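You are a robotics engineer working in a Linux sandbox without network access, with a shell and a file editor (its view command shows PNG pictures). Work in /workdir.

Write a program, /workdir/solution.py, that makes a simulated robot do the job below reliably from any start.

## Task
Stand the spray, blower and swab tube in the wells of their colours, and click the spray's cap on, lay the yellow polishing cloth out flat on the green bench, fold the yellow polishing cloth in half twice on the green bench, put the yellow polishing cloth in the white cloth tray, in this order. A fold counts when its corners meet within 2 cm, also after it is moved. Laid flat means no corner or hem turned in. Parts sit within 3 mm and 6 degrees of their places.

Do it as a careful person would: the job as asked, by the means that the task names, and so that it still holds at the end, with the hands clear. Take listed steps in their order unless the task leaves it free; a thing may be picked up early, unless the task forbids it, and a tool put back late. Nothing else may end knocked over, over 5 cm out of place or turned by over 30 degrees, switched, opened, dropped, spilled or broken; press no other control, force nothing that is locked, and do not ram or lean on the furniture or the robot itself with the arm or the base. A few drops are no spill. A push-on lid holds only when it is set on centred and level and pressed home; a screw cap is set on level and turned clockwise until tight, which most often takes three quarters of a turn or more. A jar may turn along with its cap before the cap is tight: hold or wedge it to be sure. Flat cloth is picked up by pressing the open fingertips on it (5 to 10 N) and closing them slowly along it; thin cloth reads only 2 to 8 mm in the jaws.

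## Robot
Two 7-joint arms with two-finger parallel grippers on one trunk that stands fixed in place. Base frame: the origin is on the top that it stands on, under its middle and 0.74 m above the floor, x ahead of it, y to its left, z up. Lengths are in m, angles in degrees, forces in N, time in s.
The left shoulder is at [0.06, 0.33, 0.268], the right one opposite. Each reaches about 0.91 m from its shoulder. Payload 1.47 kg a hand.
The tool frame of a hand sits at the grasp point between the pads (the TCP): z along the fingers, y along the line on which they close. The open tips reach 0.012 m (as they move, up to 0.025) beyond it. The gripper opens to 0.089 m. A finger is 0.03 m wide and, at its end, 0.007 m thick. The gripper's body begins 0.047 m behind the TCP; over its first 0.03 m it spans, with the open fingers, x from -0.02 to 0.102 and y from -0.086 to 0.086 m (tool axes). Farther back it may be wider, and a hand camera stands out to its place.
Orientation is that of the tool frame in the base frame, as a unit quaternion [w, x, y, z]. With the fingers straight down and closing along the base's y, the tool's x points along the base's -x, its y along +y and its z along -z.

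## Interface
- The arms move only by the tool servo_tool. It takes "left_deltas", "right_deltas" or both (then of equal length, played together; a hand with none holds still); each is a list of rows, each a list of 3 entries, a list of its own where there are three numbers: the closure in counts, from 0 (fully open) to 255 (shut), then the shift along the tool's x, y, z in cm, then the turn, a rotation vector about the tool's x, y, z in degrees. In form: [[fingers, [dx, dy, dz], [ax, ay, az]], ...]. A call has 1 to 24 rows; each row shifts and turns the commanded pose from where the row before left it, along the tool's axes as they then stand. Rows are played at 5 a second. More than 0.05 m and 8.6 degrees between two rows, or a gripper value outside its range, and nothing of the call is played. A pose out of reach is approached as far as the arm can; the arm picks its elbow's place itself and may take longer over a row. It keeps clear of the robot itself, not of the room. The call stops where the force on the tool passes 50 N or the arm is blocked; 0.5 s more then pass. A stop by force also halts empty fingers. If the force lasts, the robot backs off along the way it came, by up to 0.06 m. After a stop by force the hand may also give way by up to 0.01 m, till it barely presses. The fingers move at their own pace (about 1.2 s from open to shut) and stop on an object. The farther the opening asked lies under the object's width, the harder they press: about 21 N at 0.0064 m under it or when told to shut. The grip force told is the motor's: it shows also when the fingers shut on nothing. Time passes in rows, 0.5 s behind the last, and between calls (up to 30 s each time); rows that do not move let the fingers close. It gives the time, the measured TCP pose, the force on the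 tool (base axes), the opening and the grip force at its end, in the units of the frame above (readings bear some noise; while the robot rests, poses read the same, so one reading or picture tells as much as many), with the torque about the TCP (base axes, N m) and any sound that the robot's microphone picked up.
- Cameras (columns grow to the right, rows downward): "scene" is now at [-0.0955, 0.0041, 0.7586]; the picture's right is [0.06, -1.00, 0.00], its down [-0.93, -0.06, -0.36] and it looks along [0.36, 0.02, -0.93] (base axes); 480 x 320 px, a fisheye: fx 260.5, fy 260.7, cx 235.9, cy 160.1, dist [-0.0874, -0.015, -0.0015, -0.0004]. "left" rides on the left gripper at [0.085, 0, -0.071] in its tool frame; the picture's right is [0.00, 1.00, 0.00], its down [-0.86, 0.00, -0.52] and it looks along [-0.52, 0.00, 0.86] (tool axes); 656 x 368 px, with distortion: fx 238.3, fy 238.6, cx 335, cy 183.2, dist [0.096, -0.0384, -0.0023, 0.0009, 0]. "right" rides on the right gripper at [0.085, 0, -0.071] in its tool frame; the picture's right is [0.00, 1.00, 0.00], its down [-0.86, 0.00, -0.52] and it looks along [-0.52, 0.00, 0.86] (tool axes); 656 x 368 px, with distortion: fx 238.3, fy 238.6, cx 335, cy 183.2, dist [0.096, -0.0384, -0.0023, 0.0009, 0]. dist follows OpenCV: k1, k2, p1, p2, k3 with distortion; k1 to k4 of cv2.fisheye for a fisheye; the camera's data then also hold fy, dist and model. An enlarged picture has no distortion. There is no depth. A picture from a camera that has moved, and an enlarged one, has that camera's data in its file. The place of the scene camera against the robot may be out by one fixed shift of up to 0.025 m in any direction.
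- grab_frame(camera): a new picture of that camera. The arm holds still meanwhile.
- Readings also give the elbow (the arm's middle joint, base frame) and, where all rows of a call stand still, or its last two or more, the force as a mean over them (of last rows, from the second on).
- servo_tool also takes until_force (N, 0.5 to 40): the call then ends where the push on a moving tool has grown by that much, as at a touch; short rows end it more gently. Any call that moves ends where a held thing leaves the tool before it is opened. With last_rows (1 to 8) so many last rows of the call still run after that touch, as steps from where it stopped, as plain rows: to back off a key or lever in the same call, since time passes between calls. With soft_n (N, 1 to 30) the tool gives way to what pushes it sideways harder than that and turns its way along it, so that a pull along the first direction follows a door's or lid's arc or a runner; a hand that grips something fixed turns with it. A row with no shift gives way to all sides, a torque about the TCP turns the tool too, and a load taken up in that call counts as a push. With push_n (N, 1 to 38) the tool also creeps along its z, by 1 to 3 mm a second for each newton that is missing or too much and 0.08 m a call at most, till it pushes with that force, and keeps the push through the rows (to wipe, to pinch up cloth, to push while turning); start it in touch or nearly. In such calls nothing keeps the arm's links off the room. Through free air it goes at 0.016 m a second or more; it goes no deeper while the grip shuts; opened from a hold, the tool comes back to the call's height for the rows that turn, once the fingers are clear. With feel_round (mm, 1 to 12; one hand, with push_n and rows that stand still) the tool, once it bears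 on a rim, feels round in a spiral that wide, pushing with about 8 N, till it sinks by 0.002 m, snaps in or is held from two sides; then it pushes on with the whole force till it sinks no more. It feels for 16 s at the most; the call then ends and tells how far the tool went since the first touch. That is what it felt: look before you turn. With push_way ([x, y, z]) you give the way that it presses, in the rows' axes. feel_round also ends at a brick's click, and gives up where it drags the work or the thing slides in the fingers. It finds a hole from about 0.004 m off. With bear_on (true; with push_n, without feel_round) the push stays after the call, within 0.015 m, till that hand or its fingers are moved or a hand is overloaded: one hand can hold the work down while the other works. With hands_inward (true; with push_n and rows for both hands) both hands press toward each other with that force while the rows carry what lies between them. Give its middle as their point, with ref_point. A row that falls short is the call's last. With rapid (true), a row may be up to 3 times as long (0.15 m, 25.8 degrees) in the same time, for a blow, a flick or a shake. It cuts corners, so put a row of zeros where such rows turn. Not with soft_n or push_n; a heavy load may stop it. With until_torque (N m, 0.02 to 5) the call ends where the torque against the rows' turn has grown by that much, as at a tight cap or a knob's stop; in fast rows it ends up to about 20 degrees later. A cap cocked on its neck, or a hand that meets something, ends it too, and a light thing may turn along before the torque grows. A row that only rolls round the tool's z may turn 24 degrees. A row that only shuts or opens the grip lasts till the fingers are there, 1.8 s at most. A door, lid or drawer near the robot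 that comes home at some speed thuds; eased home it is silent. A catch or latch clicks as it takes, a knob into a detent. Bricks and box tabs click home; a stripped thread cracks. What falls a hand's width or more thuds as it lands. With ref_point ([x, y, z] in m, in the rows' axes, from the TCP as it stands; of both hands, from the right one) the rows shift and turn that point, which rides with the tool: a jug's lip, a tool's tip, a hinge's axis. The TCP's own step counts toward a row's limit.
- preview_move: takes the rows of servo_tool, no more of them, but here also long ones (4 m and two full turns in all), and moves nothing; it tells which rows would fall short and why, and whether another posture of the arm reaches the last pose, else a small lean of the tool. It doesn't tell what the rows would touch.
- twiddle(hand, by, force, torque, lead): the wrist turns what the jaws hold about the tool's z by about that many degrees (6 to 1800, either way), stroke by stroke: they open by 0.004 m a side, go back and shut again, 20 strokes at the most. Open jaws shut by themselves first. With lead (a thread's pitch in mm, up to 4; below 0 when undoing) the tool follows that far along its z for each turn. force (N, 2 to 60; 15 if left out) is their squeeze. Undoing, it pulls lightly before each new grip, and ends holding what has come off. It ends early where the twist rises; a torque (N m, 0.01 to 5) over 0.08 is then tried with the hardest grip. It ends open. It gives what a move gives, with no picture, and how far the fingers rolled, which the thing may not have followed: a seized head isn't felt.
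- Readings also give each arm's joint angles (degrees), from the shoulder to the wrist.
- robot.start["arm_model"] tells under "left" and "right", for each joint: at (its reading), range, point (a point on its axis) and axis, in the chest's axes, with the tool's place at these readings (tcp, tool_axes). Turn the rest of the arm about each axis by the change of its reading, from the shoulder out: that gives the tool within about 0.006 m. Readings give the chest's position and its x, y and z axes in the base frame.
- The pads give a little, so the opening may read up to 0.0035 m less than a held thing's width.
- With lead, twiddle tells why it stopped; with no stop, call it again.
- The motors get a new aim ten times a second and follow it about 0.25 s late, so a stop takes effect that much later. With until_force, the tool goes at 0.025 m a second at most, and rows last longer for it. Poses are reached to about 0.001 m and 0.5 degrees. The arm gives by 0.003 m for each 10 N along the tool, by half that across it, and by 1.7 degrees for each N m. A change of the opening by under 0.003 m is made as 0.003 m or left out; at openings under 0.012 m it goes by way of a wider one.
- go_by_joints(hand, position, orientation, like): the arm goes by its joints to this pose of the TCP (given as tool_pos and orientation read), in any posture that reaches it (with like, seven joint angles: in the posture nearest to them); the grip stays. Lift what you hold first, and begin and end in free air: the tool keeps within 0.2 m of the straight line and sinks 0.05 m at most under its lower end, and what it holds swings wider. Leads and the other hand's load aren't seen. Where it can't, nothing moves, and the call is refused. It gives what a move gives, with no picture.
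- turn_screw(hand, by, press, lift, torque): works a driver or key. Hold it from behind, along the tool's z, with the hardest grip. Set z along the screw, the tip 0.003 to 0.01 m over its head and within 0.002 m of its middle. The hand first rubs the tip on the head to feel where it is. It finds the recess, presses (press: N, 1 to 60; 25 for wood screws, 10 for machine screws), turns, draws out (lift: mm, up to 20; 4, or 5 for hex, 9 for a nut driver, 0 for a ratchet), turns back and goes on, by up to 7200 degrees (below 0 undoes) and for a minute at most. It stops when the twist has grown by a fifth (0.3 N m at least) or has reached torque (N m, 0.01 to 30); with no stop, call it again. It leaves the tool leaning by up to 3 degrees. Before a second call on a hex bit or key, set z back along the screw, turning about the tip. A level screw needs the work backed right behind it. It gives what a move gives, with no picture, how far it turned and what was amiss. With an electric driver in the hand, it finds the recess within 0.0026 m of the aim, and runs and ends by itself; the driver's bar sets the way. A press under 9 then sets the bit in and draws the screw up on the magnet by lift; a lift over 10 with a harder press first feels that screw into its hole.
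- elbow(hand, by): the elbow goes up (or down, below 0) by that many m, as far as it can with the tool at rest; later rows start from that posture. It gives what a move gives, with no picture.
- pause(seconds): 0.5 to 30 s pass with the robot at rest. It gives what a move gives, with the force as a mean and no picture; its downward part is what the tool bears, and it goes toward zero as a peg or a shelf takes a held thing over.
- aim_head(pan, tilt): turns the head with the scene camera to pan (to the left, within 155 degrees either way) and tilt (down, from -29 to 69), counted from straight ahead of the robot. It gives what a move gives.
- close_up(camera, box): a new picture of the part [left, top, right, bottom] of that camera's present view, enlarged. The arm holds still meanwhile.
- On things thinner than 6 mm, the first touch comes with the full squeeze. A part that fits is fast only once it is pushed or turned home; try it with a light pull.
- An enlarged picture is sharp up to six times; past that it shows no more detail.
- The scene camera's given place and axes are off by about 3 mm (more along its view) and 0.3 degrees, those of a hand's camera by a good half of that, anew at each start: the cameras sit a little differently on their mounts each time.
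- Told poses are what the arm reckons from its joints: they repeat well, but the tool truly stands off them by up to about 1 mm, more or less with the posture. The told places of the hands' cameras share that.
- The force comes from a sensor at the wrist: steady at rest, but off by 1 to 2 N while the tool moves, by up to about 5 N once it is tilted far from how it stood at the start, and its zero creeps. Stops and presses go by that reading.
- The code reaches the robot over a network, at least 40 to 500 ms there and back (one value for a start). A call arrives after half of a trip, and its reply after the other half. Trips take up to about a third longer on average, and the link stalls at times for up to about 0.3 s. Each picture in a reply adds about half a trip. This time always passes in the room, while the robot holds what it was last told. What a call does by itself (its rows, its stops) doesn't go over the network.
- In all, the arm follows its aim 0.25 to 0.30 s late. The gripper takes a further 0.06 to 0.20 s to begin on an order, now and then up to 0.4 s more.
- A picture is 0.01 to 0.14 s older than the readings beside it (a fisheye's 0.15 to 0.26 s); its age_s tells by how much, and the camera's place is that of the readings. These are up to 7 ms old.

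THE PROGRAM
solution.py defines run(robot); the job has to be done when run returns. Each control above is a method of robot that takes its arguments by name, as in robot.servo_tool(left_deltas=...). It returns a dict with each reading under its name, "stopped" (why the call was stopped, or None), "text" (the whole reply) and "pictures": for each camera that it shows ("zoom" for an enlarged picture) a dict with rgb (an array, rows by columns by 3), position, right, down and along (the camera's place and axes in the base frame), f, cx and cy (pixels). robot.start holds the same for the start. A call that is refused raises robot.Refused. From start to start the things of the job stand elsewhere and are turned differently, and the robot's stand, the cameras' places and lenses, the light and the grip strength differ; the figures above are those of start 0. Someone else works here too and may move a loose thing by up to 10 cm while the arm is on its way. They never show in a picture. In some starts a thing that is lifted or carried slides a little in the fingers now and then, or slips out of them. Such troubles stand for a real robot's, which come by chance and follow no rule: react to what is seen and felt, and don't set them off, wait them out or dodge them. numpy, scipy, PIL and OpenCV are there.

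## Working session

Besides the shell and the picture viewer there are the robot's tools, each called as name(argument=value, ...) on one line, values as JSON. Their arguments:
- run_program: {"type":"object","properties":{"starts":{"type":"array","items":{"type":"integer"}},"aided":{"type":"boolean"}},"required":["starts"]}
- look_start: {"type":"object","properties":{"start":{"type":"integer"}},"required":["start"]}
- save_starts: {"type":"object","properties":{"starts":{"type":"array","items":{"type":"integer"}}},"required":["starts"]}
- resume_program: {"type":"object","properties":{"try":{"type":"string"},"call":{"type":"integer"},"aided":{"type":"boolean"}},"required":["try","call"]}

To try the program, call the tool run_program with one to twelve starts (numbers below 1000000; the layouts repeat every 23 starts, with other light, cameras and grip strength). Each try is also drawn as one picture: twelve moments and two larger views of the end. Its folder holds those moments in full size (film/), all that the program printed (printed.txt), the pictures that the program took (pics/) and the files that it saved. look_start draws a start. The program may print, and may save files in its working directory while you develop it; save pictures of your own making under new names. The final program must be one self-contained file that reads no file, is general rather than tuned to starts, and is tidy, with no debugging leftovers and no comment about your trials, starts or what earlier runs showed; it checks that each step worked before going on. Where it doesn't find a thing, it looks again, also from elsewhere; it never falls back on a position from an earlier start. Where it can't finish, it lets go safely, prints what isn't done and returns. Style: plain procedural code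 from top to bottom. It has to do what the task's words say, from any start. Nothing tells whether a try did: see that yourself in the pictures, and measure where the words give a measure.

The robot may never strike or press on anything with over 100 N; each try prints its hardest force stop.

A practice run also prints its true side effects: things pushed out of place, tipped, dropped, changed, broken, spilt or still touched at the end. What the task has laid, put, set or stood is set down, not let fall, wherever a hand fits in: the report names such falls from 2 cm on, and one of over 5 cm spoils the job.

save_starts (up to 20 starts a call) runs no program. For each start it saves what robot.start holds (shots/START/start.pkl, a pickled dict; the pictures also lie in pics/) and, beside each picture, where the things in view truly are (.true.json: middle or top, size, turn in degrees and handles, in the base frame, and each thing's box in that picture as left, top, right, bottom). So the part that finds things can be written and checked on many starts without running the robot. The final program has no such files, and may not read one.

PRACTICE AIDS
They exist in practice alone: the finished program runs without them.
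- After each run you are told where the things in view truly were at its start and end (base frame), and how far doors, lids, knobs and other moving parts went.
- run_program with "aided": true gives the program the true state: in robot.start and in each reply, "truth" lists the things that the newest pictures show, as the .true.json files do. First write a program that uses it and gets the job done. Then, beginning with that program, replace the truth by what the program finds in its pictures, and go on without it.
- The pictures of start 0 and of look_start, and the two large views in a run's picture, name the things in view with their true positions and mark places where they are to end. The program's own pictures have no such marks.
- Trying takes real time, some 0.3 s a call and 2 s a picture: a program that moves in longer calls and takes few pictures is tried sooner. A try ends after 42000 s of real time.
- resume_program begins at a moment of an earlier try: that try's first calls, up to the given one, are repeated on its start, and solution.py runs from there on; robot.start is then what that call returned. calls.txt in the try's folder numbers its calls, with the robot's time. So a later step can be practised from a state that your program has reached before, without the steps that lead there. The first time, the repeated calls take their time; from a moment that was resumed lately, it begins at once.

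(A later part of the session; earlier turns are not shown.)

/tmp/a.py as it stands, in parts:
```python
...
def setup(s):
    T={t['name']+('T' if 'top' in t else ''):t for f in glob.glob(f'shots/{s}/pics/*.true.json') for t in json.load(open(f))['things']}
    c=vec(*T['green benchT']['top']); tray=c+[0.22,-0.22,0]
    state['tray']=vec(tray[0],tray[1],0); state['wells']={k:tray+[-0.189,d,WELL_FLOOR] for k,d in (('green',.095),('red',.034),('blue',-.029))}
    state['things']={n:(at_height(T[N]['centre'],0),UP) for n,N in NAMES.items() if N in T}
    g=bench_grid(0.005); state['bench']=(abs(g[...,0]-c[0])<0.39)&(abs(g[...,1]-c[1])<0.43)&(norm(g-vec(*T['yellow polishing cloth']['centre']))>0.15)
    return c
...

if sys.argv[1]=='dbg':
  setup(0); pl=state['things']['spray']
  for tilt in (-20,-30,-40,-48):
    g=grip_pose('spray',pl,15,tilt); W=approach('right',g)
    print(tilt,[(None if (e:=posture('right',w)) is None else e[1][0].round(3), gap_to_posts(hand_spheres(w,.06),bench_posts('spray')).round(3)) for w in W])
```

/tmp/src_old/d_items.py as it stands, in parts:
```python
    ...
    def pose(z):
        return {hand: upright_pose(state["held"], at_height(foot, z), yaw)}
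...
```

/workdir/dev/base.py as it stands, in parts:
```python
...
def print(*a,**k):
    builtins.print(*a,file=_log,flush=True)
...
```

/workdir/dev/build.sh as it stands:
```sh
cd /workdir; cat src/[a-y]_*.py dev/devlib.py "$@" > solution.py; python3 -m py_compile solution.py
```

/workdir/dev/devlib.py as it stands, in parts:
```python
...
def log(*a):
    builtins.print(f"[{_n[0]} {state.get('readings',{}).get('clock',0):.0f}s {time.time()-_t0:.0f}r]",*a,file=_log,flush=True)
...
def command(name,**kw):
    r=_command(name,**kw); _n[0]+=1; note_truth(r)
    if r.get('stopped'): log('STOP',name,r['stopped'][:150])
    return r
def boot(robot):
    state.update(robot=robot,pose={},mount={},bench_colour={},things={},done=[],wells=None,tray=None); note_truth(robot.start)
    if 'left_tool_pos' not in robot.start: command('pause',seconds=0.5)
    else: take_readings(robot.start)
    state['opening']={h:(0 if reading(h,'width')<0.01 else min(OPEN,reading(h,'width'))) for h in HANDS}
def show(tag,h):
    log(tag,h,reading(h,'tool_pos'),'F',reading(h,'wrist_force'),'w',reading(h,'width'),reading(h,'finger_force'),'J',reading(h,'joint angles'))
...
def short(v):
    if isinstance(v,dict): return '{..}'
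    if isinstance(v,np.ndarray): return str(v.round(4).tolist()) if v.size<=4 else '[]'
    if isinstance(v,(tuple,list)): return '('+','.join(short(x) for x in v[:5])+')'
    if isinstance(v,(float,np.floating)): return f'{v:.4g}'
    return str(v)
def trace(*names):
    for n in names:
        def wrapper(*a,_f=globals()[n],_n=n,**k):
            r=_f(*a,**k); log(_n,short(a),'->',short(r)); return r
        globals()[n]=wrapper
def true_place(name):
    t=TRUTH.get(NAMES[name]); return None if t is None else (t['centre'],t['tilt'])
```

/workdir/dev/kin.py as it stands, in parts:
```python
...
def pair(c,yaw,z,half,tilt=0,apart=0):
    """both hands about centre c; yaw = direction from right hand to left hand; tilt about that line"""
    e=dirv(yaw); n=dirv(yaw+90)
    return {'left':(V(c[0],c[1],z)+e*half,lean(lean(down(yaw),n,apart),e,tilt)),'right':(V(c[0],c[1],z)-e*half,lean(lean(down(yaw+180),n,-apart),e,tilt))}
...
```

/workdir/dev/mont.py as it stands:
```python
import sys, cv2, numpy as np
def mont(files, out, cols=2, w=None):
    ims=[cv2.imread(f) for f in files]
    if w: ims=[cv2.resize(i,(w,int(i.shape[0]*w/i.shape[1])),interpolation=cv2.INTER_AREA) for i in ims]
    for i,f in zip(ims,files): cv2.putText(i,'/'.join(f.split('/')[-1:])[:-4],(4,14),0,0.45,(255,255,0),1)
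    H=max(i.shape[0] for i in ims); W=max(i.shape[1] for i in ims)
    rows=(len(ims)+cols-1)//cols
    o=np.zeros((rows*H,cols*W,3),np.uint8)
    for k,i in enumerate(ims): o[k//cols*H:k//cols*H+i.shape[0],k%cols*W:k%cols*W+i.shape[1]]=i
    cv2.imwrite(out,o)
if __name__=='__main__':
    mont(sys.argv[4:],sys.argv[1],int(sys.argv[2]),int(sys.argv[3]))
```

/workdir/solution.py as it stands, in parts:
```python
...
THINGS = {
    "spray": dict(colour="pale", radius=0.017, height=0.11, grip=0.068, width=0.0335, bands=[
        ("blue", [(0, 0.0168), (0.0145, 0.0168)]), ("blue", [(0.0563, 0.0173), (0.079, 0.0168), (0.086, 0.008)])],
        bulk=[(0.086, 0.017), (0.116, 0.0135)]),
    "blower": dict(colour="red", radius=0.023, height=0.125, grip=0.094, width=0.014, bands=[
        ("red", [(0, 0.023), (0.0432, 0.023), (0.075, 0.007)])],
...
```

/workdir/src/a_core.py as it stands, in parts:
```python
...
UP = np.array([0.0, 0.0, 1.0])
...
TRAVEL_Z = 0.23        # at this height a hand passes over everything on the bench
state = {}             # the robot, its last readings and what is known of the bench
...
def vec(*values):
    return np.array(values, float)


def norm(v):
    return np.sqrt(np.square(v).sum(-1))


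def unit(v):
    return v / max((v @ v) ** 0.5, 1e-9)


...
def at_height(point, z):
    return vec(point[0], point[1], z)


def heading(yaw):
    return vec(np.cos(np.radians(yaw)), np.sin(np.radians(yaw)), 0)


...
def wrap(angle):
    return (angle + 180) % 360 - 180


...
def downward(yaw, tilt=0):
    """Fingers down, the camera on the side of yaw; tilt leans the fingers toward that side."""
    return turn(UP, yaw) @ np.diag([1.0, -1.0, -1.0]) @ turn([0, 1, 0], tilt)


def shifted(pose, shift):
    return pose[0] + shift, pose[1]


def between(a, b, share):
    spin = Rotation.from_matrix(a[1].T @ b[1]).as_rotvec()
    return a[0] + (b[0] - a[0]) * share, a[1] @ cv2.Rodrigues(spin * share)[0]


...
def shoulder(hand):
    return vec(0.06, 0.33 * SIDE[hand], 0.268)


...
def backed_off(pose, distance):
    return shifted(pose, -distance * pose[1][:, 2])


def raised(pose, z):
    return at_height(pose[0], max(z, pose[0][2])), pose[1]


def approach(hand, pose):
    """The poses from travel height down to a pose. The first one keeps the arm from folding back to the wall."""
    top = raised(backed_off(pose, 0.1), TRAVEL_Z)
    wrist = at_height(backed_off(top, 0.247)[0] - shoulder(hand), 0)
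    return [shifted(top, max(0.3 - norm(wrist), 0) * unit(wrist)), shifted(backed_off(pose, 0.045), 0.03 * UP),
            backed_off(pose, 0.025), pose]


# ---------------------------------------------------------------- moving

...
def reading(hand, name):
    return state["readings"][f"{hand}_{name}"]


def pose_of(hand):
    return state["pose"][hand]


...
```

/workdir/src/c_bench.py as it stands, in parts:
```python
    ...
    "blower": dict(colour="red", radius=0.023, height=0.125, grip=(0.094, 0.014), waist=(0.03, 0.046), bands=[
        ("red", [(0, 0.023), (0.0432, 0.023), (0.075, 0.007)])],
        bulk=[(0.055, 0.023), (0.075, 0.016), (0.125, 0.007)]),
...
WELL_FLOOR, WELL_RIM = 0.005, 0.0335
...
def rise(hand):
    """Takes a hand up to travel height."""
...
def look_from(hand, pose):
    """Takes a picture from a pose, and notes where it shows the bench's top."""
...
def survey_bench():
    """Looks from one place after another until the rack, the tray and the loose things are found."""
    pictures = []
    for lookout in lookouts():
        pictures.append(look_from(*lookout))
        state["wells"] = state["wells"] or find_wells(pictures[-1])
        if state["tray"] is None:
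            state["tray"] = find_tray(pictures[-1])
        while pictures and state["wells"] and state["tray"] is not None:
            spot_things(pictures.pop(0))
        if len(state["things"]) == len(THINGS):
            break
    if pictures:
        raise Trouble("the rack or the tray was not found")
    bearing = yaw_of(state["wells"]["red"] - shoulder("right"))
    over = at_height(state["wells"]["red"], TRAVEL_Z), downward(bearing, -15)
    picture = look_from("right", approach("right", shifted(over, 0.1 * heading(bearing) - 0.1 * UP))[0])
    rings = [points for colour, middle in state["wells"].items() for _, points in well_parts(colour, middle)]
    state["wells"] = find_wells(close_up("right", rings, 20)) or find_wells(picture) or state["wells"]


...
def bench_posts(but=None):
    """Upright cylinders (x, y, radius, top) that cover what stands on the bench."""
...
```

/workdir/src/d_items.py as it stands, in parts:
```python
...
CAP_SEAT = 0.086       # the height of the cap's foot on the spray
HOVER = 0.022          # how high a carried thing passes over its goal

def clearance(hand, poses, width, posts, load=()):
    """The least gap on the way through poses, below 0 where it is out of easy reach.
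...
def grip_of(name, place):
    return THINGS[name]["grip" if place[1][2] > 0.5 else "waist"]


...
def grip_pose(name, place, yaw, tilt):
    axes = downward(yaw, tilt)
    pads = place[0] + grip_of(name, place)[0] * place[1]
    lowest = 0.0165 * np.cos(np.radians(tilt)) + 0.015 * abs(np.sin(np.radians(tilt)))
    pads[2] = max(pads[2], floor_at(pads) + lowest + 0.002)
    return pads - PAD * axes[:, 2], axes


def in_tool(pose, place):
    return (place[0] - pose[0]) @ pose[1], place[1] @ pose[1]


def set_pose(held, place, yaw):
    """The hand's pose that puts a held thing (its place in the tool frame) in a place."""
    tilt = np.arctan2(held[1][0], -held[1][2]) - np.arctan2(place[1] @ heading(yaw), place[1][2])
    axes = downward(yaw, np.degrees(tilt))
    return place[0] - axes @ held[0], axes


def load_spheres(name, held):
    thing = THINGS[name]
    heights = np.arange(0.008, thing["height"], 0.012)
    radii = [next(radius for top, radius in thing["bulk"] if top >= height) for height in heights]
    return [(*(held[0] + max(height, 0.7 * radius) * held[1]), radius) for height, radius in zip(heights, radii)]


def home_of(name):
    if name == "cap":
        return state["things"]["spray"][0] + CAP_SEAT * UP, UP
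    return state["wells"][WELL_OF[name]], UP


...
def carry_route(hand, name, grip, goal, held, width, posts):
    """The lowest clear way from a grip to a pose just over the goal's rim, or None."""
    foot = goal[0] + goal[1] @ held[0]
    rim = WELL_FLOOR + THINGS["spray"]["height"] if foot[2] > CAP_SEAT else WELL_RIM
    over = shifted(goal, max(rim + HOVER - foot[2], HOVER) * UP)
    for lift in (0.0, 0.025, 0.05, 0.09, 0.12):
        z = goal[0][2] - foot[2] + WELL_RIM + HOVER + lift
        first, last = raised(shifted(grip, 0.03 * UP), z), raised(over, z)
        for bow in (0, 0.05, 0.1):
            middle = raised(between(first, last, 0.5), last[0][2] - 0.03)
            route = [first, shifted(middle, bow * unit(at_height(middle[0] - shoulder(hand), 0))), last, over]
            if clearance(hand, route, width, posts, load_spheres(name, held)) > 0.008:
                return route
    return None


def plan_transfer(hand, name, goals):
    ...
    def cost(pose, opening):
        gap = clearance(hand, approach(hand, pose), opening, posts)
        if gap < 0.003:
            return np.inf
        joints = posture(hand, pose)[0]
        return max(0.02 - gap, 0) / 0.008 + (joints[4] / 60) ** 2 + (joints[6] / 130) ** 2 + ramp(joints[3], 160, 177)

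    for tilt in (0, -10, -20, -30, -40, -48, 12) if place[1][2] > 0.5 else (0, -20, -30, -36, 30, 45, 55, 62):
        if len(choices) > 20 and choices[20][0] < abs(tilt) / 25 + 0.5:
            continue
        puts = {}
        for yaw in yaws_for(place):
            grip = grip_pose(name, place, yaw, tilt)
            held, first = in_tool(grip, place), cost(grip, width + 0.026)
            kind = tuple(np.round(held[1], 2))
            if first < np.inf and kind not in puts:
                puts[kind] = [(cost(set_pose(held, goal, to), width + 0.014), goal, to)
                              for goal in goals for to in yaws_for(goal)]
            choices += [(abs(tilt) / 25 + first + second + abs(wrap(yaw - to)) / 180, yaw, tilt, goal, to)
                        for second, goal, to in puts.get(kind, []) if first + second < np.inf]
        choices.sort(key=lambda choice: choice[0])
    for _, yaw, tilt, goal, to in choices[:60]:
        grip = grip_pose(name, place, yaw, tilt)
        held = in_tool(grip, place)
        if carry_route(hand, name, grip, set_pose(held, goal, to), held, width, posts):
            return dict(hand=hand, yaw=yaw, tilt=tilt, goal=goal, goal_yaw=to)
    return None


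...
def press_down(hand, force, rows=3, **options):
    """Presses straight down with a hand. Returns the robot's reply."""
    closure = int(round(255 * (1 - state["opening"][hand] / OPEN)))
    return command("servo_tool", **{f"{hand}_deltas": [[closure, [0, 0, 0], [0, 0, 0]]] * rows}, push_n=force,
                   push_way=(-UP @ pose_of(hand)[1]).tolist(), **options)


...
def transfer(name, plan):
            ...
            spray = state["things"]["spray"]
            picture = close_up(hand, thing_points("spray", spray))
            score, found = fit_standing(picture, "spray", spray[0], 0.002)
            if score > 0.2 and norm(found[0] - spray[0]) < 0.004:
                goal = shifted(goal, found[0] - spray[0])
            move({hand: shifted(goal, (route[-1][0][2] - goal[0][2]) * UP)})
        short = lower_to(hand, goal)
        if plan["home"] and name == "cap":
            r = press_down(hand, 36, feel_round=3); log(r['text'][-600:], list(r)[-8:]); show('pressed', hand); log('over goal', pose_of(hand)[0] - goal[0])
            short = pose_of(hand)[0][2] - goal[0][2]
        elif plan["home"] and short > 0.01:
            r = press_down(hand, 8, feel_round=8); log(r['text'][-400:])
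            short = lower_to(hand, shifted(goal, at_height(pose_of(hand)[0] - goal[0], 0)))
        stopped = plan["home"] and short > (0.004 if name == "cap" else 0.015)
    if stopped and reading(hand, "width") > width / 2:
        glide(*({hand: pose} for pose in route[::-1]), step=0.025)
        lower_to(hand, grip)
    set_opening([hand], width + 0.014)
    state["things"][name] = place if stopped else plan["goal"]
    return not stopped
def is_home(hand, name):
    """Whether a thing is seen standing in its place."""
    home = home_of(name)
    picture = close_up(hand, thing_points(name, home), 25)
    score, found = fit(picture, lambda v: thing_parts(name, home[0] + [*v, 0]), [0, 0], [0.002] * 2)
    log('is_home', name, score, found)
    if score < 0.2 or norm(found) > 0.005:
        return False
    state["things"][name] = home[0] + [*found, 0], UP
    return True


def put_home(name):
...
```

```bash
cd /workdir; python3 - <<'E'
s=open('/tmp/a.py').read()
s=s[:s.index("if sys.argv[1]=='dbg'")]+'''if sys.argv[1]=='dbg':
 for st,n in ((0,'spray'),(4,'swab tube'),(13,'blower')):
  setup(st)
  for m in list(THINGS)[:list(THINGS).index(n)]: state['things'][m]=home_of(m)
  pl=state['things'][n]; posts=bench_posts(n); w=grip_of(n,pl)[1]; print(st,n,{k:v[0][:2].tolist() for k,v in state['things'].items()},home_of(n)[0])
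  for tilt in (0,-10,-20,-30,-40,-48):
    held=in_tool(grip_pose(n,pl,0,tilt),pl)
    a=[(y,round(1000*c)) for y in range(-180,180,15) if (c:=clearance('right',approach('right',grip_pose(n,pl,y,tilt)),w+.026,posts))>0]
    b=[(y,round(1000*c)) for y in range(-180,180,15) if (c:=clearance('right',approach('right',set_pose(held,home_of(n),y)),w+.014,posts))>0]
    print(tilt,a,'|',b)
'''
open('/tmp/a.py','w').write(s)
E
python3 /tmp/a.py dbg | sed 's/, /,/g'
```

```text
0 spray {'spray': [0.187,-0.299],'blower': [0.369,-0.332],'swab tube': [0.44,-0.323],'cap': [0.25,-0.308]} [ 0.241 -0.199  0.005]
0 [] | []
-10 [] | [(15,25),(30,25),(45,25),(60,25),(75,25),(90,25),(105,25)]
-20 [] | [(-15,24),(0,24),(15,24),(30,24),(45,24),(60,24),(75,24),(90,24),(105,24),(120,24),(135,24)]
-30 [(0,25),(15,43),(30,36),(45,30),(60,27),(75,24)] | [(-45,17),(-30,23),(-15,23),(0,23),(15,23),(30,23),(45,23),(60,23),(75,23),(90,23),(105,23),(120,23),(135,23)]
-40 [(-75,1),(-60,20),(-45,24),(-30,29),(-15,6),(0,15),(15,33),(30,33),(45,27),(60,24),(75,24),(90,17)] | [(-60,22),(-45,3),(-30,22),(-15,22),(0,22),(15,22),(30,22),(45,22),(60,22),(75,22),(90,22),(105,22),(120,22)]
-48 [(-75,5),(-60,23),(-45,25),(-30,28),(0,8),(15,15),(30,15),(45,11),(60,6),(75,8),(90,22),(105,2)] | [(-75,18),(-60,16),(-30,20),(-15,22),(0,22),(15,22),(30,22),(45,22),(60,20),(75,14),(90,11),(105,14)]
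4 swab tube {'spray': [0.241,-0.249],'blower': [0.241,-0.186],'swab tube': [0.188,-0.285],'cap': [0.548,-0.372]} [ 0.241 -0.125  0.005]
0 [] | [(-150,7),(-105,22),(-90,21),(-75,22),(-60,15),(-45,10),(-30,7),(30,7),(45,10),(60,15),(75,22),(90,29),(105,22),(120,15),(135,10),(150,7)]
-10 [] | [(-60,15),(-45,10),(15,7),(30,7),(45,10),(60,15),(75,22),(90,27),(105,22),(120,15),(135,10),(150,7),(165,7)]
-20 [] | [(-180,1),(-45,1),(0,1),(15,8),(30,8),(45,10),(60,15),(75,22),(90,26),(105,22),(120,15),(135,10),(150,8),(165,8)]
-30 [] | [(0,6),(15,9),(30,9),(45,12),(60,16),(75,22),(90,25),(105,22),(120,16),(135,12),(150,5)]
-40 [(-60,7)] | [(-15,4),(0,5),(15,8),(30,9),(45,13),(60,17),(75,23),(90,24),(105,23),(120,11)]
-48 [(-75,3),(-60,8)] | [(-15,6),(0,5),(15,7),(30,10),(45,13),(60,18),(75,24),(90,24),(105,24),(120,4)]
13 blower {'spray': [0.241,-0.249],'blower': [0.244,-0.405],'swab tube': [0.5,-0.373],'cap': [0.353,-0.387]} [ 0.241 -0.186  0.005]
0 [] | []
-10 [] | [(15,18),(30,17),(45,19),(60,22),(75,27),(90,32),(105,27),(120,22)]
-20 [(-90,53),(-75,69),(-60,82),(-45,84),(-30,88),(-15,91),(0,81)] | [(-15,13),(0,16),(15,18),(30,17),(45,18),(60,21),(75,26),(90,31),(105,26),(120,21),(135,18),(150,17)]
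-30 [(-120,31),(-105,61),(-90,84),(-75,82),(-60,83),(-45,85),(-30,89),(-15,83),(0,77),(15,72),(30,68),(45,70)] | [(-45,8),(-30,8),(-15,12),(0,17),(15,19),(30,17),(45,18),(60,21),(75,26),(90,31),(105,26),(120,21),(135,18),(150,12)]
-40 [(-120,57),(-105,76),(-90,83),(-75,82),(-60,83),(-45,84),(-30,80),(-15,64),(0,55),(15,54),(30,61),(45,59),(60,43),(75,7)] | [(-60,6),(-45,4),(-30,6),(-15,11),(0,19),(15,19),(30,18),(45,18),(60,21),(75,26),(90,31),(105,26),(120,19)]
-48 [(-135,38),(-120,62),(-105,66),(-90,66),(-75,66),(-60,66),(-45,66),(-30,66),(-15,48),(0,37),(15,36),(30,43),(45,41),(60,41),(75,5)] | [(-45,1),(-30,5),(-15,12),(0,20),(15,20),(30,18),(45,19),(60,22),(75,26),(90,31),(105,26)]
```

```bash
cd /workdir; python3 - <<'E'
def sub(f,a,b):
    s=open(f).read(); assert a in s,(f,a); open(f,'w').write(s.replace(a,b))
s=open('src/a_core.py').read()
i=s.index('def approach'); j=s.index('# ---------------------------------------------------------------- moving')
s=s[:i]+'''def unfolded(hand, pose, radius=0.3):
    """A pose shifted outward till the wrist is this far from the shoulder, lest the elbow swing back to the wall."""
    wrist = at_height(backed_off(pose, 0.247)[0] - shoulder(hand), 0)
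    return shifted(pose, max(radius - norm(wrist), 0) * unit(wrist))


def approach(hand, pose):
    """The poses from travel height down to a pose."""
    return [unfolded(hand, raised(backed_off(pose, 0.1), TRAVEL_Z)), shifted(backed_off(pose, 0.045), 0.03 * UP),
            backed_off(pose, 0.025), pose]


'''+s[j:]
open('src/a_core.py','w').write(s)
sub('src/d_items.py','''    for lift in (0.0, 0.025, 0.05, 0.09, 0.12):
        z = goal[0][2] - foot[2] + WELL_RIM + HOVER + lift
        first, last = raised(shifted(grip, 0.03 * UP), z), raised(over, z)
        for bow in (0, 0.05, 0.1):
            middle = raised(between(first, last, 0.5), last[0][2] - 0.03)
            route = [first, shifted(middle, bow * unit(at_height(middle[0] - shoulder(hand), 0))), last, over]
            if clearance(hand, route, width, posts, load_spheres(name, held)) > 0.008:
                return route
    return None
''','''    lifted = shifted(grip, 0.03 * UP)
    for lift, radius in itertools.product((0.0, 0.025, 0.05, 0.09, 0.12), (0.25, 0.3, 0.36)):
        z = goal[0][2] - foot[2] + WELL_RIM + HOVER + lift
        first, last = raised(lifted, z), raised(over, z)
        middle = raised(between(first, last, 0.5), last[0][2] - 0.03)
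        route = [lifted, unfolded(hand, first, radius - 0.03), unfolded(hand, middle, radius),
                 unfolded(hand, last, min(radius, 0.27)), over]
        if clearance(hand, route[1:], width, posts, load_spheres(name, held)) > 0.008 \\
                and clearance(hand, route[:2], width, posts, load_spheres(name, held)) > 0.003:
            return route
    return None
''')
sub('src/d_items.py','''        if len(choices) > 20 and choices[20][0] < abs(tilt) / 25 + 0.5:
            continue
        puts = {}
''','''        puts, pairs = {}, []
''')
sub('src/d_items.py','''            choices += [(abs(tilt) / 25 + first + second + abs(wrap(yaw - to)) / 180, yaw, tilt, goal, to)
                        for second, goal, to in puts.get(kind, []) if first + second < np.inf]
        choices.sort(key=lambda choice: choice[0])
    for _, yaw, tilt, goal, to in choices[:60]:
''','''            pairs += [(abs(tilt) / 25 + first + second + abs(wrap(yaw - to)) / 180, yaw, tilt, goal, to)
                      for second, goal, to in puts.get(kind, []) if first + second < np.inf]
        choices += sorted(pairs, key=lambda pair: pair[0])[:12]
    for _, yaw, tilt, goal, to in sorted(choices, key=lambda choice: choice[0]):
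''')
sub('src/c_bench.py','''    over = at_height(state["wells"]["red"], TRAVEL_Z), downward(bearing, -15)
    picture = look_from("right", approach("right", shifted(over, 0.1 * heading(bearing) - 0.1 * UP))[0])
''','''    over = at_height(state["wells"]["red"], TRAVEL_Z) + 0.1 * heading(bearing), downward(bearing, -15)
    picture = look_from("right", unfolded("right", over))
''')
E
python3 /tmp/a.py std | tr -d "'" | sed 's/, /,/g'
```

```text
0 [[(r,15,-40,15)],[(r,45,0,45)],[(r,45,0,75)],[(r,0,-20,0)]] 2
1 [[(r,15,-20,15)],[(r,60,-40,60)],[(r,45,0,75)],[(r,45,-10,45)]] 2
2 [[(r,-15,-30,-15)],[(r,15,-20,15)],[(r,45,-10,75)],[(r,60,-30,60)]] 2
3 [[(r,15,-20,15)],[(r,45,-10,60)],[(r,45,-10,75)],[(r,-45,-30,-30)]] 2
4 [[(r,0,-30,0)],[(r,45,-10,60)],[(r,-60,-40,75)],[(r,75,-20,45)]] 2
5 [[(r,15,-20,15)],[(r,15,-40,15)],[(r,15,-20,75)],[(r,60,-20,60)]] 2
6 [[(r,30,-10,30)],[(r,45,-10,75)]] 1
7 [[(r,0,-30,15)],[(r,15,-30,15)],[(r,30,-20,75)],[(r,-60,-40,-15)]] 3
8 [[(r,30,-30,30)],[(r,45,-10,60)],[(r,45,0,75)],[(r,90,-30,90)]] 2
9 [[(r,60,-40,60)],[(r,45,-20,60)],[(r,0,-20,75)],[(r,45,-40,45)]] 2
10 [[(r,15,-20,15)],[(r,45,-10,60)],[(r,45,-10,75)],[(r,15,-20,15)]] 3
11 [[(r,45,-30,45)],[(r,45,-10,60)],[(r,60,-10,75)],[(r,-15,-30,-15)]] 2
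12 [[(r,30,-20,30)],[(r,15,-48,15)],[(r,45,0,75)],[(r,45,-10,45)]] 2
13 [[(r,45,-40,45)],[(r,0,-20,15)],[(r,45,-10,75)],[(r,15,-20,15)]] 2
14 [[(r,45,-40,45)],[(r,60,-10,60)],[(r,15,-20,75)],[(r,75,-20,45)]] 2
15 [[(r,30,-20,30)],[(r,15,-20,15)],[(r,60,-10,75)],[(r,105,-20,45)]] 2
16 [[(r,30,-10,30)],[(r,60,-10,75)]] 1
17 [[(r,60,-40,60)],[(r,45,-10,60)],[(r,0,-30,75)],[(r,0,-20,15)]] 2
18 [[(r,0,-40,0)],[(r,15,-20,15)],[(r,45,-20,75)],[(r,-15,-30,-15)]] 2
19 [[(r,75,-30,75)],[(r,60,-10,60)],[(r,45,0,75)],[(r,0,-30,0)]] 2
20 [[(r,15,-20,15)],[(r,45,-10,60)],[(r,0,-20,75)],[(r,-90,-20,15)]] 2
21 [[(r,15,-20,15)],[(r,60,-30,60)],[(r,45,-10,75)],[(r,-15,-30,-15)]] 2
22 [[(r,15,-20,15)],[(r,45,-10,60)],[(r,105,-40,90)],[(r,60,-20,45)]] 2
```

```bash
cd /workdir; sed -i "s/wells=None,tray=None)/wells=None,tray=None,bench=False)/; s/log('STOP',name,r\['stopped'\]\[:150\])/log('STOP',name,r['stopped'][:110].replace('the force on the tool changed by as much as was asked','touch').split(';')[0])/" dev/devlib.py
python3 - <<'E'
s=open('/workdir/dev/devlib.py').read()
s=s.replace("    if isinstance(v,dict): return '{..}'","    if isinstance(v,dict): return '{..}' if 'goal_yaw' not in v else short(tuple(v[k] for k in ('hand','yaw','tilt','goal_yaw')))+('' if v.get('home',1) else short(v['goal']))")
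open('/workdir/dev/devlib.py','w').write(s)
E
cat > dev/e13.py <<'E'
trace('choose_transfer','lower_to','search_for')
CUR={}
_transfer=transfer
def transfer(name,plan):
    CUR.update(name=name); log('believed',short(state['things'][name]),'true',true_place(name)); r=_transfer(name,plan); log('transfer',r); return r
_pick=pick_up
def pick_up(name,plan):
    g=_pick(name,plan)
    if g: CUR['held']=in_tool(g,state['things'][name]); log('gripped w',reading(plan['hand'],'width'),short(state['things'][name]),true_place(name))
    else: log('not gripped',short(state['things'].get(name)),true_place(name))
    return g
_lower=lower_to
def lower_to(hand,pose):
    command('grab_frame',camera=hand); p=pose_of(hand); t=true_place(CUR['name'])
    if t: log('slide',(vec(*t[0])-p[0]-p[1]@(CUR['held'][0]+CUR['held'][1]*THINGS[CUR['name']]['height']/2)).round(3),t[1])
    return _lower(hand,pose)
def run(robot):
    boot(robot)
    try:
        survey_bench(); log(short(state['tray']),short(tuple(state['wells'].values())))
        for name in THINGS: put_home(name); log('DONE',name,true_place(name))
        rise('right')
    except Trouble as t: log('TROUBLE',t); print(t)
E
sh dev/build.sh dev/e13.py
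```

```text
(no output)
```

run_program(starts=[0,1,7,12], aided=true)

```text
start 0: the program ran to its end; ended at 96 s after 67 calls; force stops 0; side effects: none; picture: runs/018_start0/film.png
truly, at the start (base frame, m): cleaner spray middle [0.187, -0.299, 0.055], turned -18.0 degrees; dust blower middle [0.369, -0.332, 0.063], turned -144.0 degrees; swab tube middle [0.44, -0.323, 0.045], turned -63.0 degrees; spray cap middle [0.25, -0.308, 0.015], turned 83.0 degrees; yellow polishing cloth middle [0.266, 0.229, 0.017], its own corners [[0.305, 0.191, 0.001], [0.375, 0.208, 0.018], [0.203, 0.335, 0.002], [0.173, 0.137, 0.001]], 25% lying open; green bench top [0.21, 0.05, 0.0], turned 90.0 degrees; white cloth tray top [0.43, -0.17, 0.004], turned 90.0 degrees; white cloth tray middle [0.43, -0.17, 0.013], turned 90.0 degrees
truly, at the end (base frame, m): cleaner spray middle [0.24, -0.199, 0.06], turned -17.0 degrees; dust blower middle [0.24, -0.136, 0.068], turned -144.0 degrees; swab tube middle [0.44, -0.323, 0.045], turned -63.0 degrees; spray cap middle [0.25, -0.308, 0.015], turned 83.0 degrees; yellow polishing cloth middle [0.266, 0.229, 0.017], its own corners [[0.305, 0.191, 0.001], [0.375, 0.208, 0.018], [0.203, 0.335, 0.002], [0.173, 0.137, 0.001]], 25% lying open; green bench top [0.21, 0.05, 0.0], turned 90.0 degrees; white cloth tray top [0.43, -0.17, 0.004], turned 90.0 degrees; white cloth tray middle [0.43, -0.17, 0.013], turned 90.0 degrees
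the blower was not found

start 1: the program ran to its end; ended at 82 s after 50 calls; force stops 0; side effects: pl blower is still touched; picture: runs/018_start1/film.png
truly, at the start (base frame, m): cleaner spray middle [0.275, -0.362, 0.055], turned 29.0 degrees; dust blower middle [0.118, -0.224, 0.063], turned -90.0 degrees; swab tube middle [0.587, -0.326, 0.045], turned -157.0 degrees; spray cap middle [0.51, -0.358, 0.015], turned -42.0 degrees; yellow polishing cloth middle [0.262, 0.199, 0.02], its own corners [[0.325, 0.157, 0.001], [0.372, 0.218, 0.014], [0.195, 0.275, 0.001], [0.24, 0.071, 0.003]], 23% lying open; green bench top [0.21, 0.05, 0.0], turned 90.0 degrees; white cloth tray top [0.43, -0.17, 0.004], turned 90.0 degrees; white cloth tray middle [0.43, -0.17, 0.013], turned 90.0 degrees
truly, at the end (base frame, m): cleaner spray middle [0.24, -0.2, 0.06], turned 30.0 degrees; dust blower middle [0.067, -0.034, 0.022], turned 135.0 degrees; swab tube middle [0.587, -0.326, 0.045], turned -157.0 degrees; spray cap middle [0.51, -0.358, 0.015], turned -42.0 degrees; yellow polishing cloth middle [0.262, 0.199, 0.02], its own corners [[0.325, 0.157, 0.001], [0.372, 0.218, 0.014], [0.195, 0.275, 0.001], [0.24, 0.071, 0.003]], 23% lying open; green bench top [0.21, 0.05, 0.0], turned 90.0 degrees; white cloth tray top [0.43, -0.17, 0.004], turned 90.0 degrees; white cloth tray middle [0.43, -0.17, 0.013], turned 90.0 degrees
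there is no room to grip the blower

start 7: the program ran to its end; ended at 146 s after 86 calls; force stops 0; side effects: none; picture: runs/018_start7/film.png
truly, at the start (base frame, m): cleaner spray middle [0.221, -0.389, 0.055], turned -165.0 degrees; dust blower middle [0.318, -0.434, 0.063], turned 100.0 degrees; swab tube middle [0.41, -0.426, 0.045], turned -177.0 degrees; spray cap middle [0.473, -0.419, 0.015], turned -123.0 degrees; yellow polishing cloth middle [0.186, 0.088, 0.017], its own corners [[0.227, 0.046, 0.001], [0.296, 0.068, 0.018], [0.121, 0.181, 0.002], [0.093, -0.009, 0.001]], 26% lying open; green bench top [0.16, -0.05, 0.0], turned 90.0 degrees; white cloth tray top [0.38, -0.27, 0.004], turned 90.0 degrees; white cloth tray middle [0.38, -0.27, 0.013], turned 90.0 degrees
truly, at the end (base frame, m): cleaner spray middle [0.191, -0.3, 0.06], turned -151.0 degrees; dust blower middle [0.191, -0.236, 0.068], turned 100.0 degrees; swab tube middle [0.19, -0.174, 0.05], turned -132.0 degrees; spray cap middle [0.191, -0.3, 0.106], turned -79.0 degrees; yellow polishing cloth middle [0.186, 0.088, 0.017], its own corners [[0.227, 0.046, 0.001], [0.296, 0.068, 0.018], [0.121, 0.181, 0.002], [0.093, -0.009, 0.001]], 26% lying open; green bench top [0.16, -0.05, 0.0], turned 90.0 degrees; white cloth tray top [0.38, -0.27, 0.004], turned 90.0 degrees; white cloth tray middle [0.38, -0.27, 0.013], turned 90.0 degrees; red test lead middle [0.208, 0.56, 0.003]; yellow test lead middle [0.208, 0.676, 0.003]; red plug middle [0.081, 0.534, 0.006], turned 90.0 degrees; red plug middle [0.081, 0.586, 0.006], turned 90.0 degrees; yellow plug middle [0.084, 0.65, 0.006], turned 90.0 degrees; yellow plug middle [0.084, 0.702, 0.006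], turned 90.0 degrees

start 12: the program ran to its end; ended at 134 s after 85 calls; force stops 0; side effects: none; picture: runs/018_start12/film.png
truly, at the start (base frame, m): cleaner spray middle [0.241, -0.262, 0.055], turned 45.0 degrees; dust blower middle [0.027, -0.126, 0.063], turned -64.0 degrees; swab tube middle [0.388, -0.328, 0.045], turned 174.0 degrees; spray cap middle [0.553, -0.341, 0.015], turned 82.0 degrees; yellow polishing cloth middle [0.362, 0.184, 0.019], its own corners [[0.398, 0.154, 0.001], [0.467, 0.185, 0.015], [0.318, 0.245, 0.001], [0.305, 0.075, 0.001]], 22% lying open; green bench top [0.21, 0.05, 0.0], turned 90.0 degrees; white cloth tray top [0.43, -0.17, 0.004], turned 90.0 degrees; white cloth tray middle [0.43, -0.17, 0.013], turned 90.0 degrees
truly, at the end (base frame, m): cleaner spray middle [0.241, -0.2, 0.06], turned 46.0 degrees; dust blower middle [0.241, -0.135, 0.068], turned -49.0 degrees; swab tube middle [0.24, -0.075, 0.05], turned -156.0 degrees; spray cap middle [0.241, -0.2, 0.106], turned 83.0 degrees; yellow polishing cloth middle [0.362, 0.184, 0.019], its own corners [[0.398, 0.154, 0.001], [0.467, 0.185, 0.015], [0.318, 0.245, 0.001], [0.305, 0.075, 0.001]], 22% lying open; green bench top [0.21, 0.05, 0.0], turned 90.0 degrees; white cloth tray top [0.43, -0.17, 0.004], turned 90.0 degrees; white cloth tray middle [0.43, -0.17, 0.013], turned 90.0 degrees; red test lead middle [0.258, 0.66, 0.003]
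```

```bash
cd /workdir; cut -c1-200 runs/018_start0/log.txt | tail -12; echo; cut -c1-200 runs/018_start1/log.txt | tail -12; echo; cut -c1-900 runs/018_start7/log.txt | tail -22; grep -h -E 'is_home|slide|over goal|lower_to' runs/018_start12/log.txt | cut -c1-170
```

```text
[26 42s 45r] transfer True
[28 43s 47r] is_home spray 0.32407835 [-0.0007  0.0019]
[28 43s 47r] DONE spray ([0.24, -0.199, 0.06], 0)
[28 43s 48r] choose_transfer (blower) -> (right,60,-10,60)
[28 43s 48r] believed ([0.3688, -0.3321, 0.0],[0.0, 0.0, 1.0]) true ([0.369, -0.332, 0.063], 0)
[38 55s 60r] gripped w 0.0147 ([0.3679, -0.333, 0.0],[0.0, 0.0, 1.0]) ([0.369, -0.332, 0.063], 0)
[41 60s 65r] slide [0.001 0.001 0.   ] 1
[43 65s 70r] STOP servo_tool stopped in row 8 (right hand): touch
[43 65s 70r] lower_to (right,([0.2404, -0.1352, 0.1088],[])) -> -0.0004481
[44 66s 71r] transfer True
[46 67s 73r] is_home blower 0.21752548 [0.0043 0.0029]
[67 95s 104r] TROUBLE the blower was not found

right_joint angles: [51.2, 11.9, 0.5, 133.9, -5.3, 74.2, -4.8]
right_elbow: [0.1299, -0.2431, 0.544]
right joints allow a turn about the tool's z of: [180.0, -170.0]
chest position: [-0.0002, 0.0001, 0.268]
chest axes: [[1.0, 0.0, 0.0], [0.0, 1.0, 0.0], [0.0, 0.0, 1.0]]
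head pan, tilt: [26.7, 68.8]
[42 69s 74r] slide [-0.026 -0.03   0.011] 87
[44 74s 81r] lower_to (right,([0.2422, -0.1312, 0.1067],[])) -> -0.00406
[45 76s 83r] transfer True
[47 77s 85r] is_home blower 0.18329936 [0.0052 0.0005]
[50 81s 90r] search_for (blower) -> None
[50 81s 90r] TROUBLE there is no room to grip the blower

[80 134s 136r] slide [ 0.001 -0.     0.001] 0
[81 137s 139r] STOP servo_tool stopped in row 8 (right hand): touch
[81 137s 139r] lower_to (right,([0.1968, -0.3006, 0.1229],[])) -> 0.01036
[82 141s 144r] STOP servo_tool stopped in row 3 (right hand): it sank and bears again, or is held from two sides
[82 141s 144r] 3, 0.22, 10.65]
right_torque: [0.03, -0.13, -0.05]
right_width: 0.027
right_finger_force: 27.6
right_joint angles: [-13.1, -19.8, 11.0, 157.7, 10.9, 82.9, 5.5]
right_elbow: [0.013, -0.3091, 0.5612]
right joints allow a turn about the tool's z of: [180.0, -190.0]
the right tool went since the first touch: [0.0007, -0.0006, -0.0109]
chest position: [-0.0, -0.0, 0.2681]
chest axes: [[1.0, 0.0, 0.0], [0.0, 1.0, 0.0], [0.0, 0.0, 1.0]]
head pan, tilt: [12.8, 58.3]
heard: snap
stopped in row 3 (right hand): it sank and bears again, or is held from two sides; the commanded pose is now the measured one ['the right tool went since the first touch', 'chest position', 'chest axes', 'head pan, tilt', 'heard', 'stopped in row 3 (right hand)', 'truth', 'pictures']
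[82 141s 144r] pressed right [0.1976, -0.3015, 0.1222] F [-1.0, -0.2, 1.5] w 0.027 27.6 J [-13.1, -19.8, 11.0, 157.7, 10.9, 82.9, 5.5]
[82 141s 144r] over goal [ 0.0008 -0.0009 -0.0007]
[83 142s 146r] transfer True
[85 144s 147r] is_home cap 0.53296477 [-0.0014  0.0003]
[85 144s 147r] DONE cap ([0.191, -0.3, 0.106], 0)
[20 31s 30r] slide [-0.    -0.001 -0.001] 0
[22 36s 35r] lower_to (right,([0.2424, -0.1983, 0.0824],[])) -> 0.0005031
[25 39s 39r] is_home spray 0.32686338 [-0.0001 -0.0007]
[38 58s 58r] slide [0.001 0.    0.001] 0
[40 64s 64r] lower_to (right,([0.2429, -0.1352, 0.1084],[])) -> -0.0002969
[43 67s 67r] is_home blower 0.2653391 [-0.0011 -0.0001]
[57 88s 89r] slide [ 0.    -0.001 -0.001] 1
[59 93s 95r] lower_to (right,([0.2399, -0.075, 0.085],[])) -> 0.0014
[62 96s 98r] is_home swab tube 0.41493475 [-0.0001  0.0008]
[78 120s 122r] slide [ 0.     0.    -0.001] 0
[79 123s 126r] lower_to (right,([0.2426, -0.2003, 0.1244],[])) -> 0.0115
[80 127s 132r] over goal [ 0.0021  0.001  -0.0004]
[83 130s 135r] is_home cap 0.63507986 [0.0008 0.0004]
```

```bash
cd /workdir; grep '^\[' runs/018_start1/log.txt | cut -c1-200 | tail -16; grep -h 'heard\|went' runs/018_start1/log.txt; cd runs/018_start1/pics; ls | grep png | tail -9 | tr '\n' ' '; cd /workdir; python3 dev/mont.py /tmp/m.png 3 480 $(ls runs/018_start1/pics/*.png | tail -7 | head -6)
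```

```text
[23 34s 35r] transfer True
[25 35s 37r] is_home spray 0.3256686 [-0.0002  0.0002]
[25 35s 37r] DONE spray ([0.24, -0.199, 0.06], 0)
[25 35s 37r] choose_transfer (blower) -> (right,60,-40,60)
[25 35s 37r] believed ([0.1174, -0.2226, 0.0],[0.0, 0.0, 1.0]) true ([0.118, -0.224, 0.063], 0)
[36 49s 50r] gripped w 0.0163 ([0.1182, -0.2249, 0.0],[0.0, 0.0, 1.0]) ([0.118, -0.224, 0.063], 0)
[39 53s 55r] slide [-0.012 -0.013 -0.02 ] 29
[40 56s 58r] STOP servo_tool stopped in row 9 (right hand): touch
[40 56s 58r] lower_to (right,([0.2439, -0.1301, 0.1067],[])) -> 0.01174
[41 69s 73r] : [-2.93, 2.98, 2.1]
[42 69s 74r] slide [-0.026 -0.03   0.011] 87
[44 74s 81r] lower_to (right,([0.2422, -0.1312, 0.1067],[])) -> -0.00406
[45 76s 83r] transfer True
[47 77s 85r] is_home blower 0.18329936 [0.0052 0.0005]
[50 81s 90r] search_for (blower) -> None
[50 81s 90r] TROUBLE there is no room to grip the blower
024_right.png 030_zoom.png 036_right.png 039_right.png 040_zoom.png 048_right.png 052_right.png 058_zoom.png 062_right.png 
```

View /tmp/m.png

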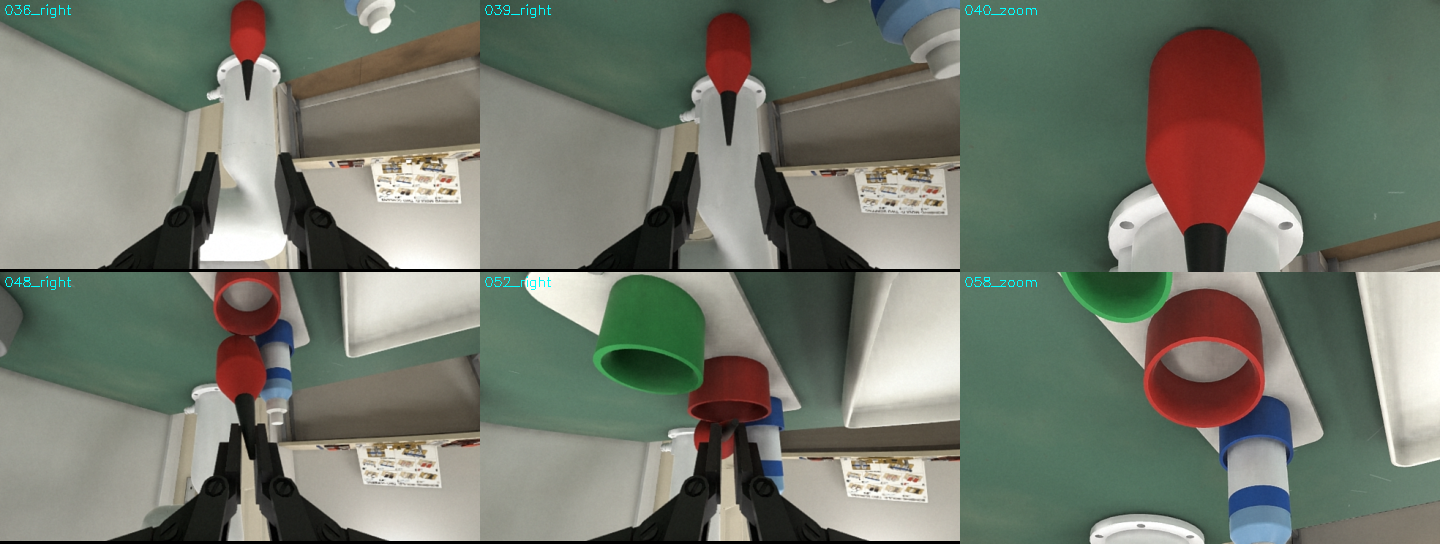

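```bash
cd /workdir; python3 - <<'E'
def sub(f,a,b):
    s=open(f).read(); assert a in s,(f,a); open(f,'w').write(s.replace(a,b))
sub('src/d_items.py','HOVER = 0.022 ','HOVER = 0.035 ')
sub('src/c_bench.py','''(0.0432, 0.023), (0.075, 0.007)])],''','''(0.0432, 0.023), (0.075, 0.007)]), ("dark", [(0.077, 0.0073), (0.124, 0.002)])],''')
sub('src/d_items.py',"r = press_down(hand, 36, feel_round=3); log(r['text'][-600:], list(r)[-8:]); show('pressed', hand); log('over goal', pose_of(hand)[0] - goal[0])","r = press_down(hand, 36, feel_round=3); log('heard', r.get('heard'), 'over goal', pose_of(hand)[0] - goal[0])")
sub('src/d_items.py',"r = press_down(hand, 8, feel_round=8); log(r['text'][-400:])","r = press_down(hand, 8, feel_round=8); log('felt', pose_of(hand)[0] - goal[0])")
sub('src/d_items.py',"if score < 0.2 or norm(found) > 0.005:","if score < 0.1 or norm(found) > 0.008:")
sub('dev/e13.py',"t[1])\n    return _lower","t[1],'w',reading(hand,'width'))\n    return _lower")
E
cat >> dev/e13.py <<'E'
_play=play
def play(paths,**o):
    r=_play(paths,**o); h=list(paths)[0]; t=true_place(CUR.get('name','cap'))
    if state['opening'][h]==0 and 'held' in CUR and t and not o:
        p=pose_of(h); log('  carry z',p[0][2].round(3),'d',(vec(*t[0])-p[0]-p[1]@(CUR['held'][0]+CUR['held'][1]*THINGS[CUR['name']]['height']/2)).round(3),t[1],'w',reading(h,'width'))
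    return r
E
sed -i "s/CUR.update(name=name);/CUR.clear(); CUR.update(name=name);/" dev/e13.py
sh dev/build.sh dev/e13.py
```

```text
(no output)
```

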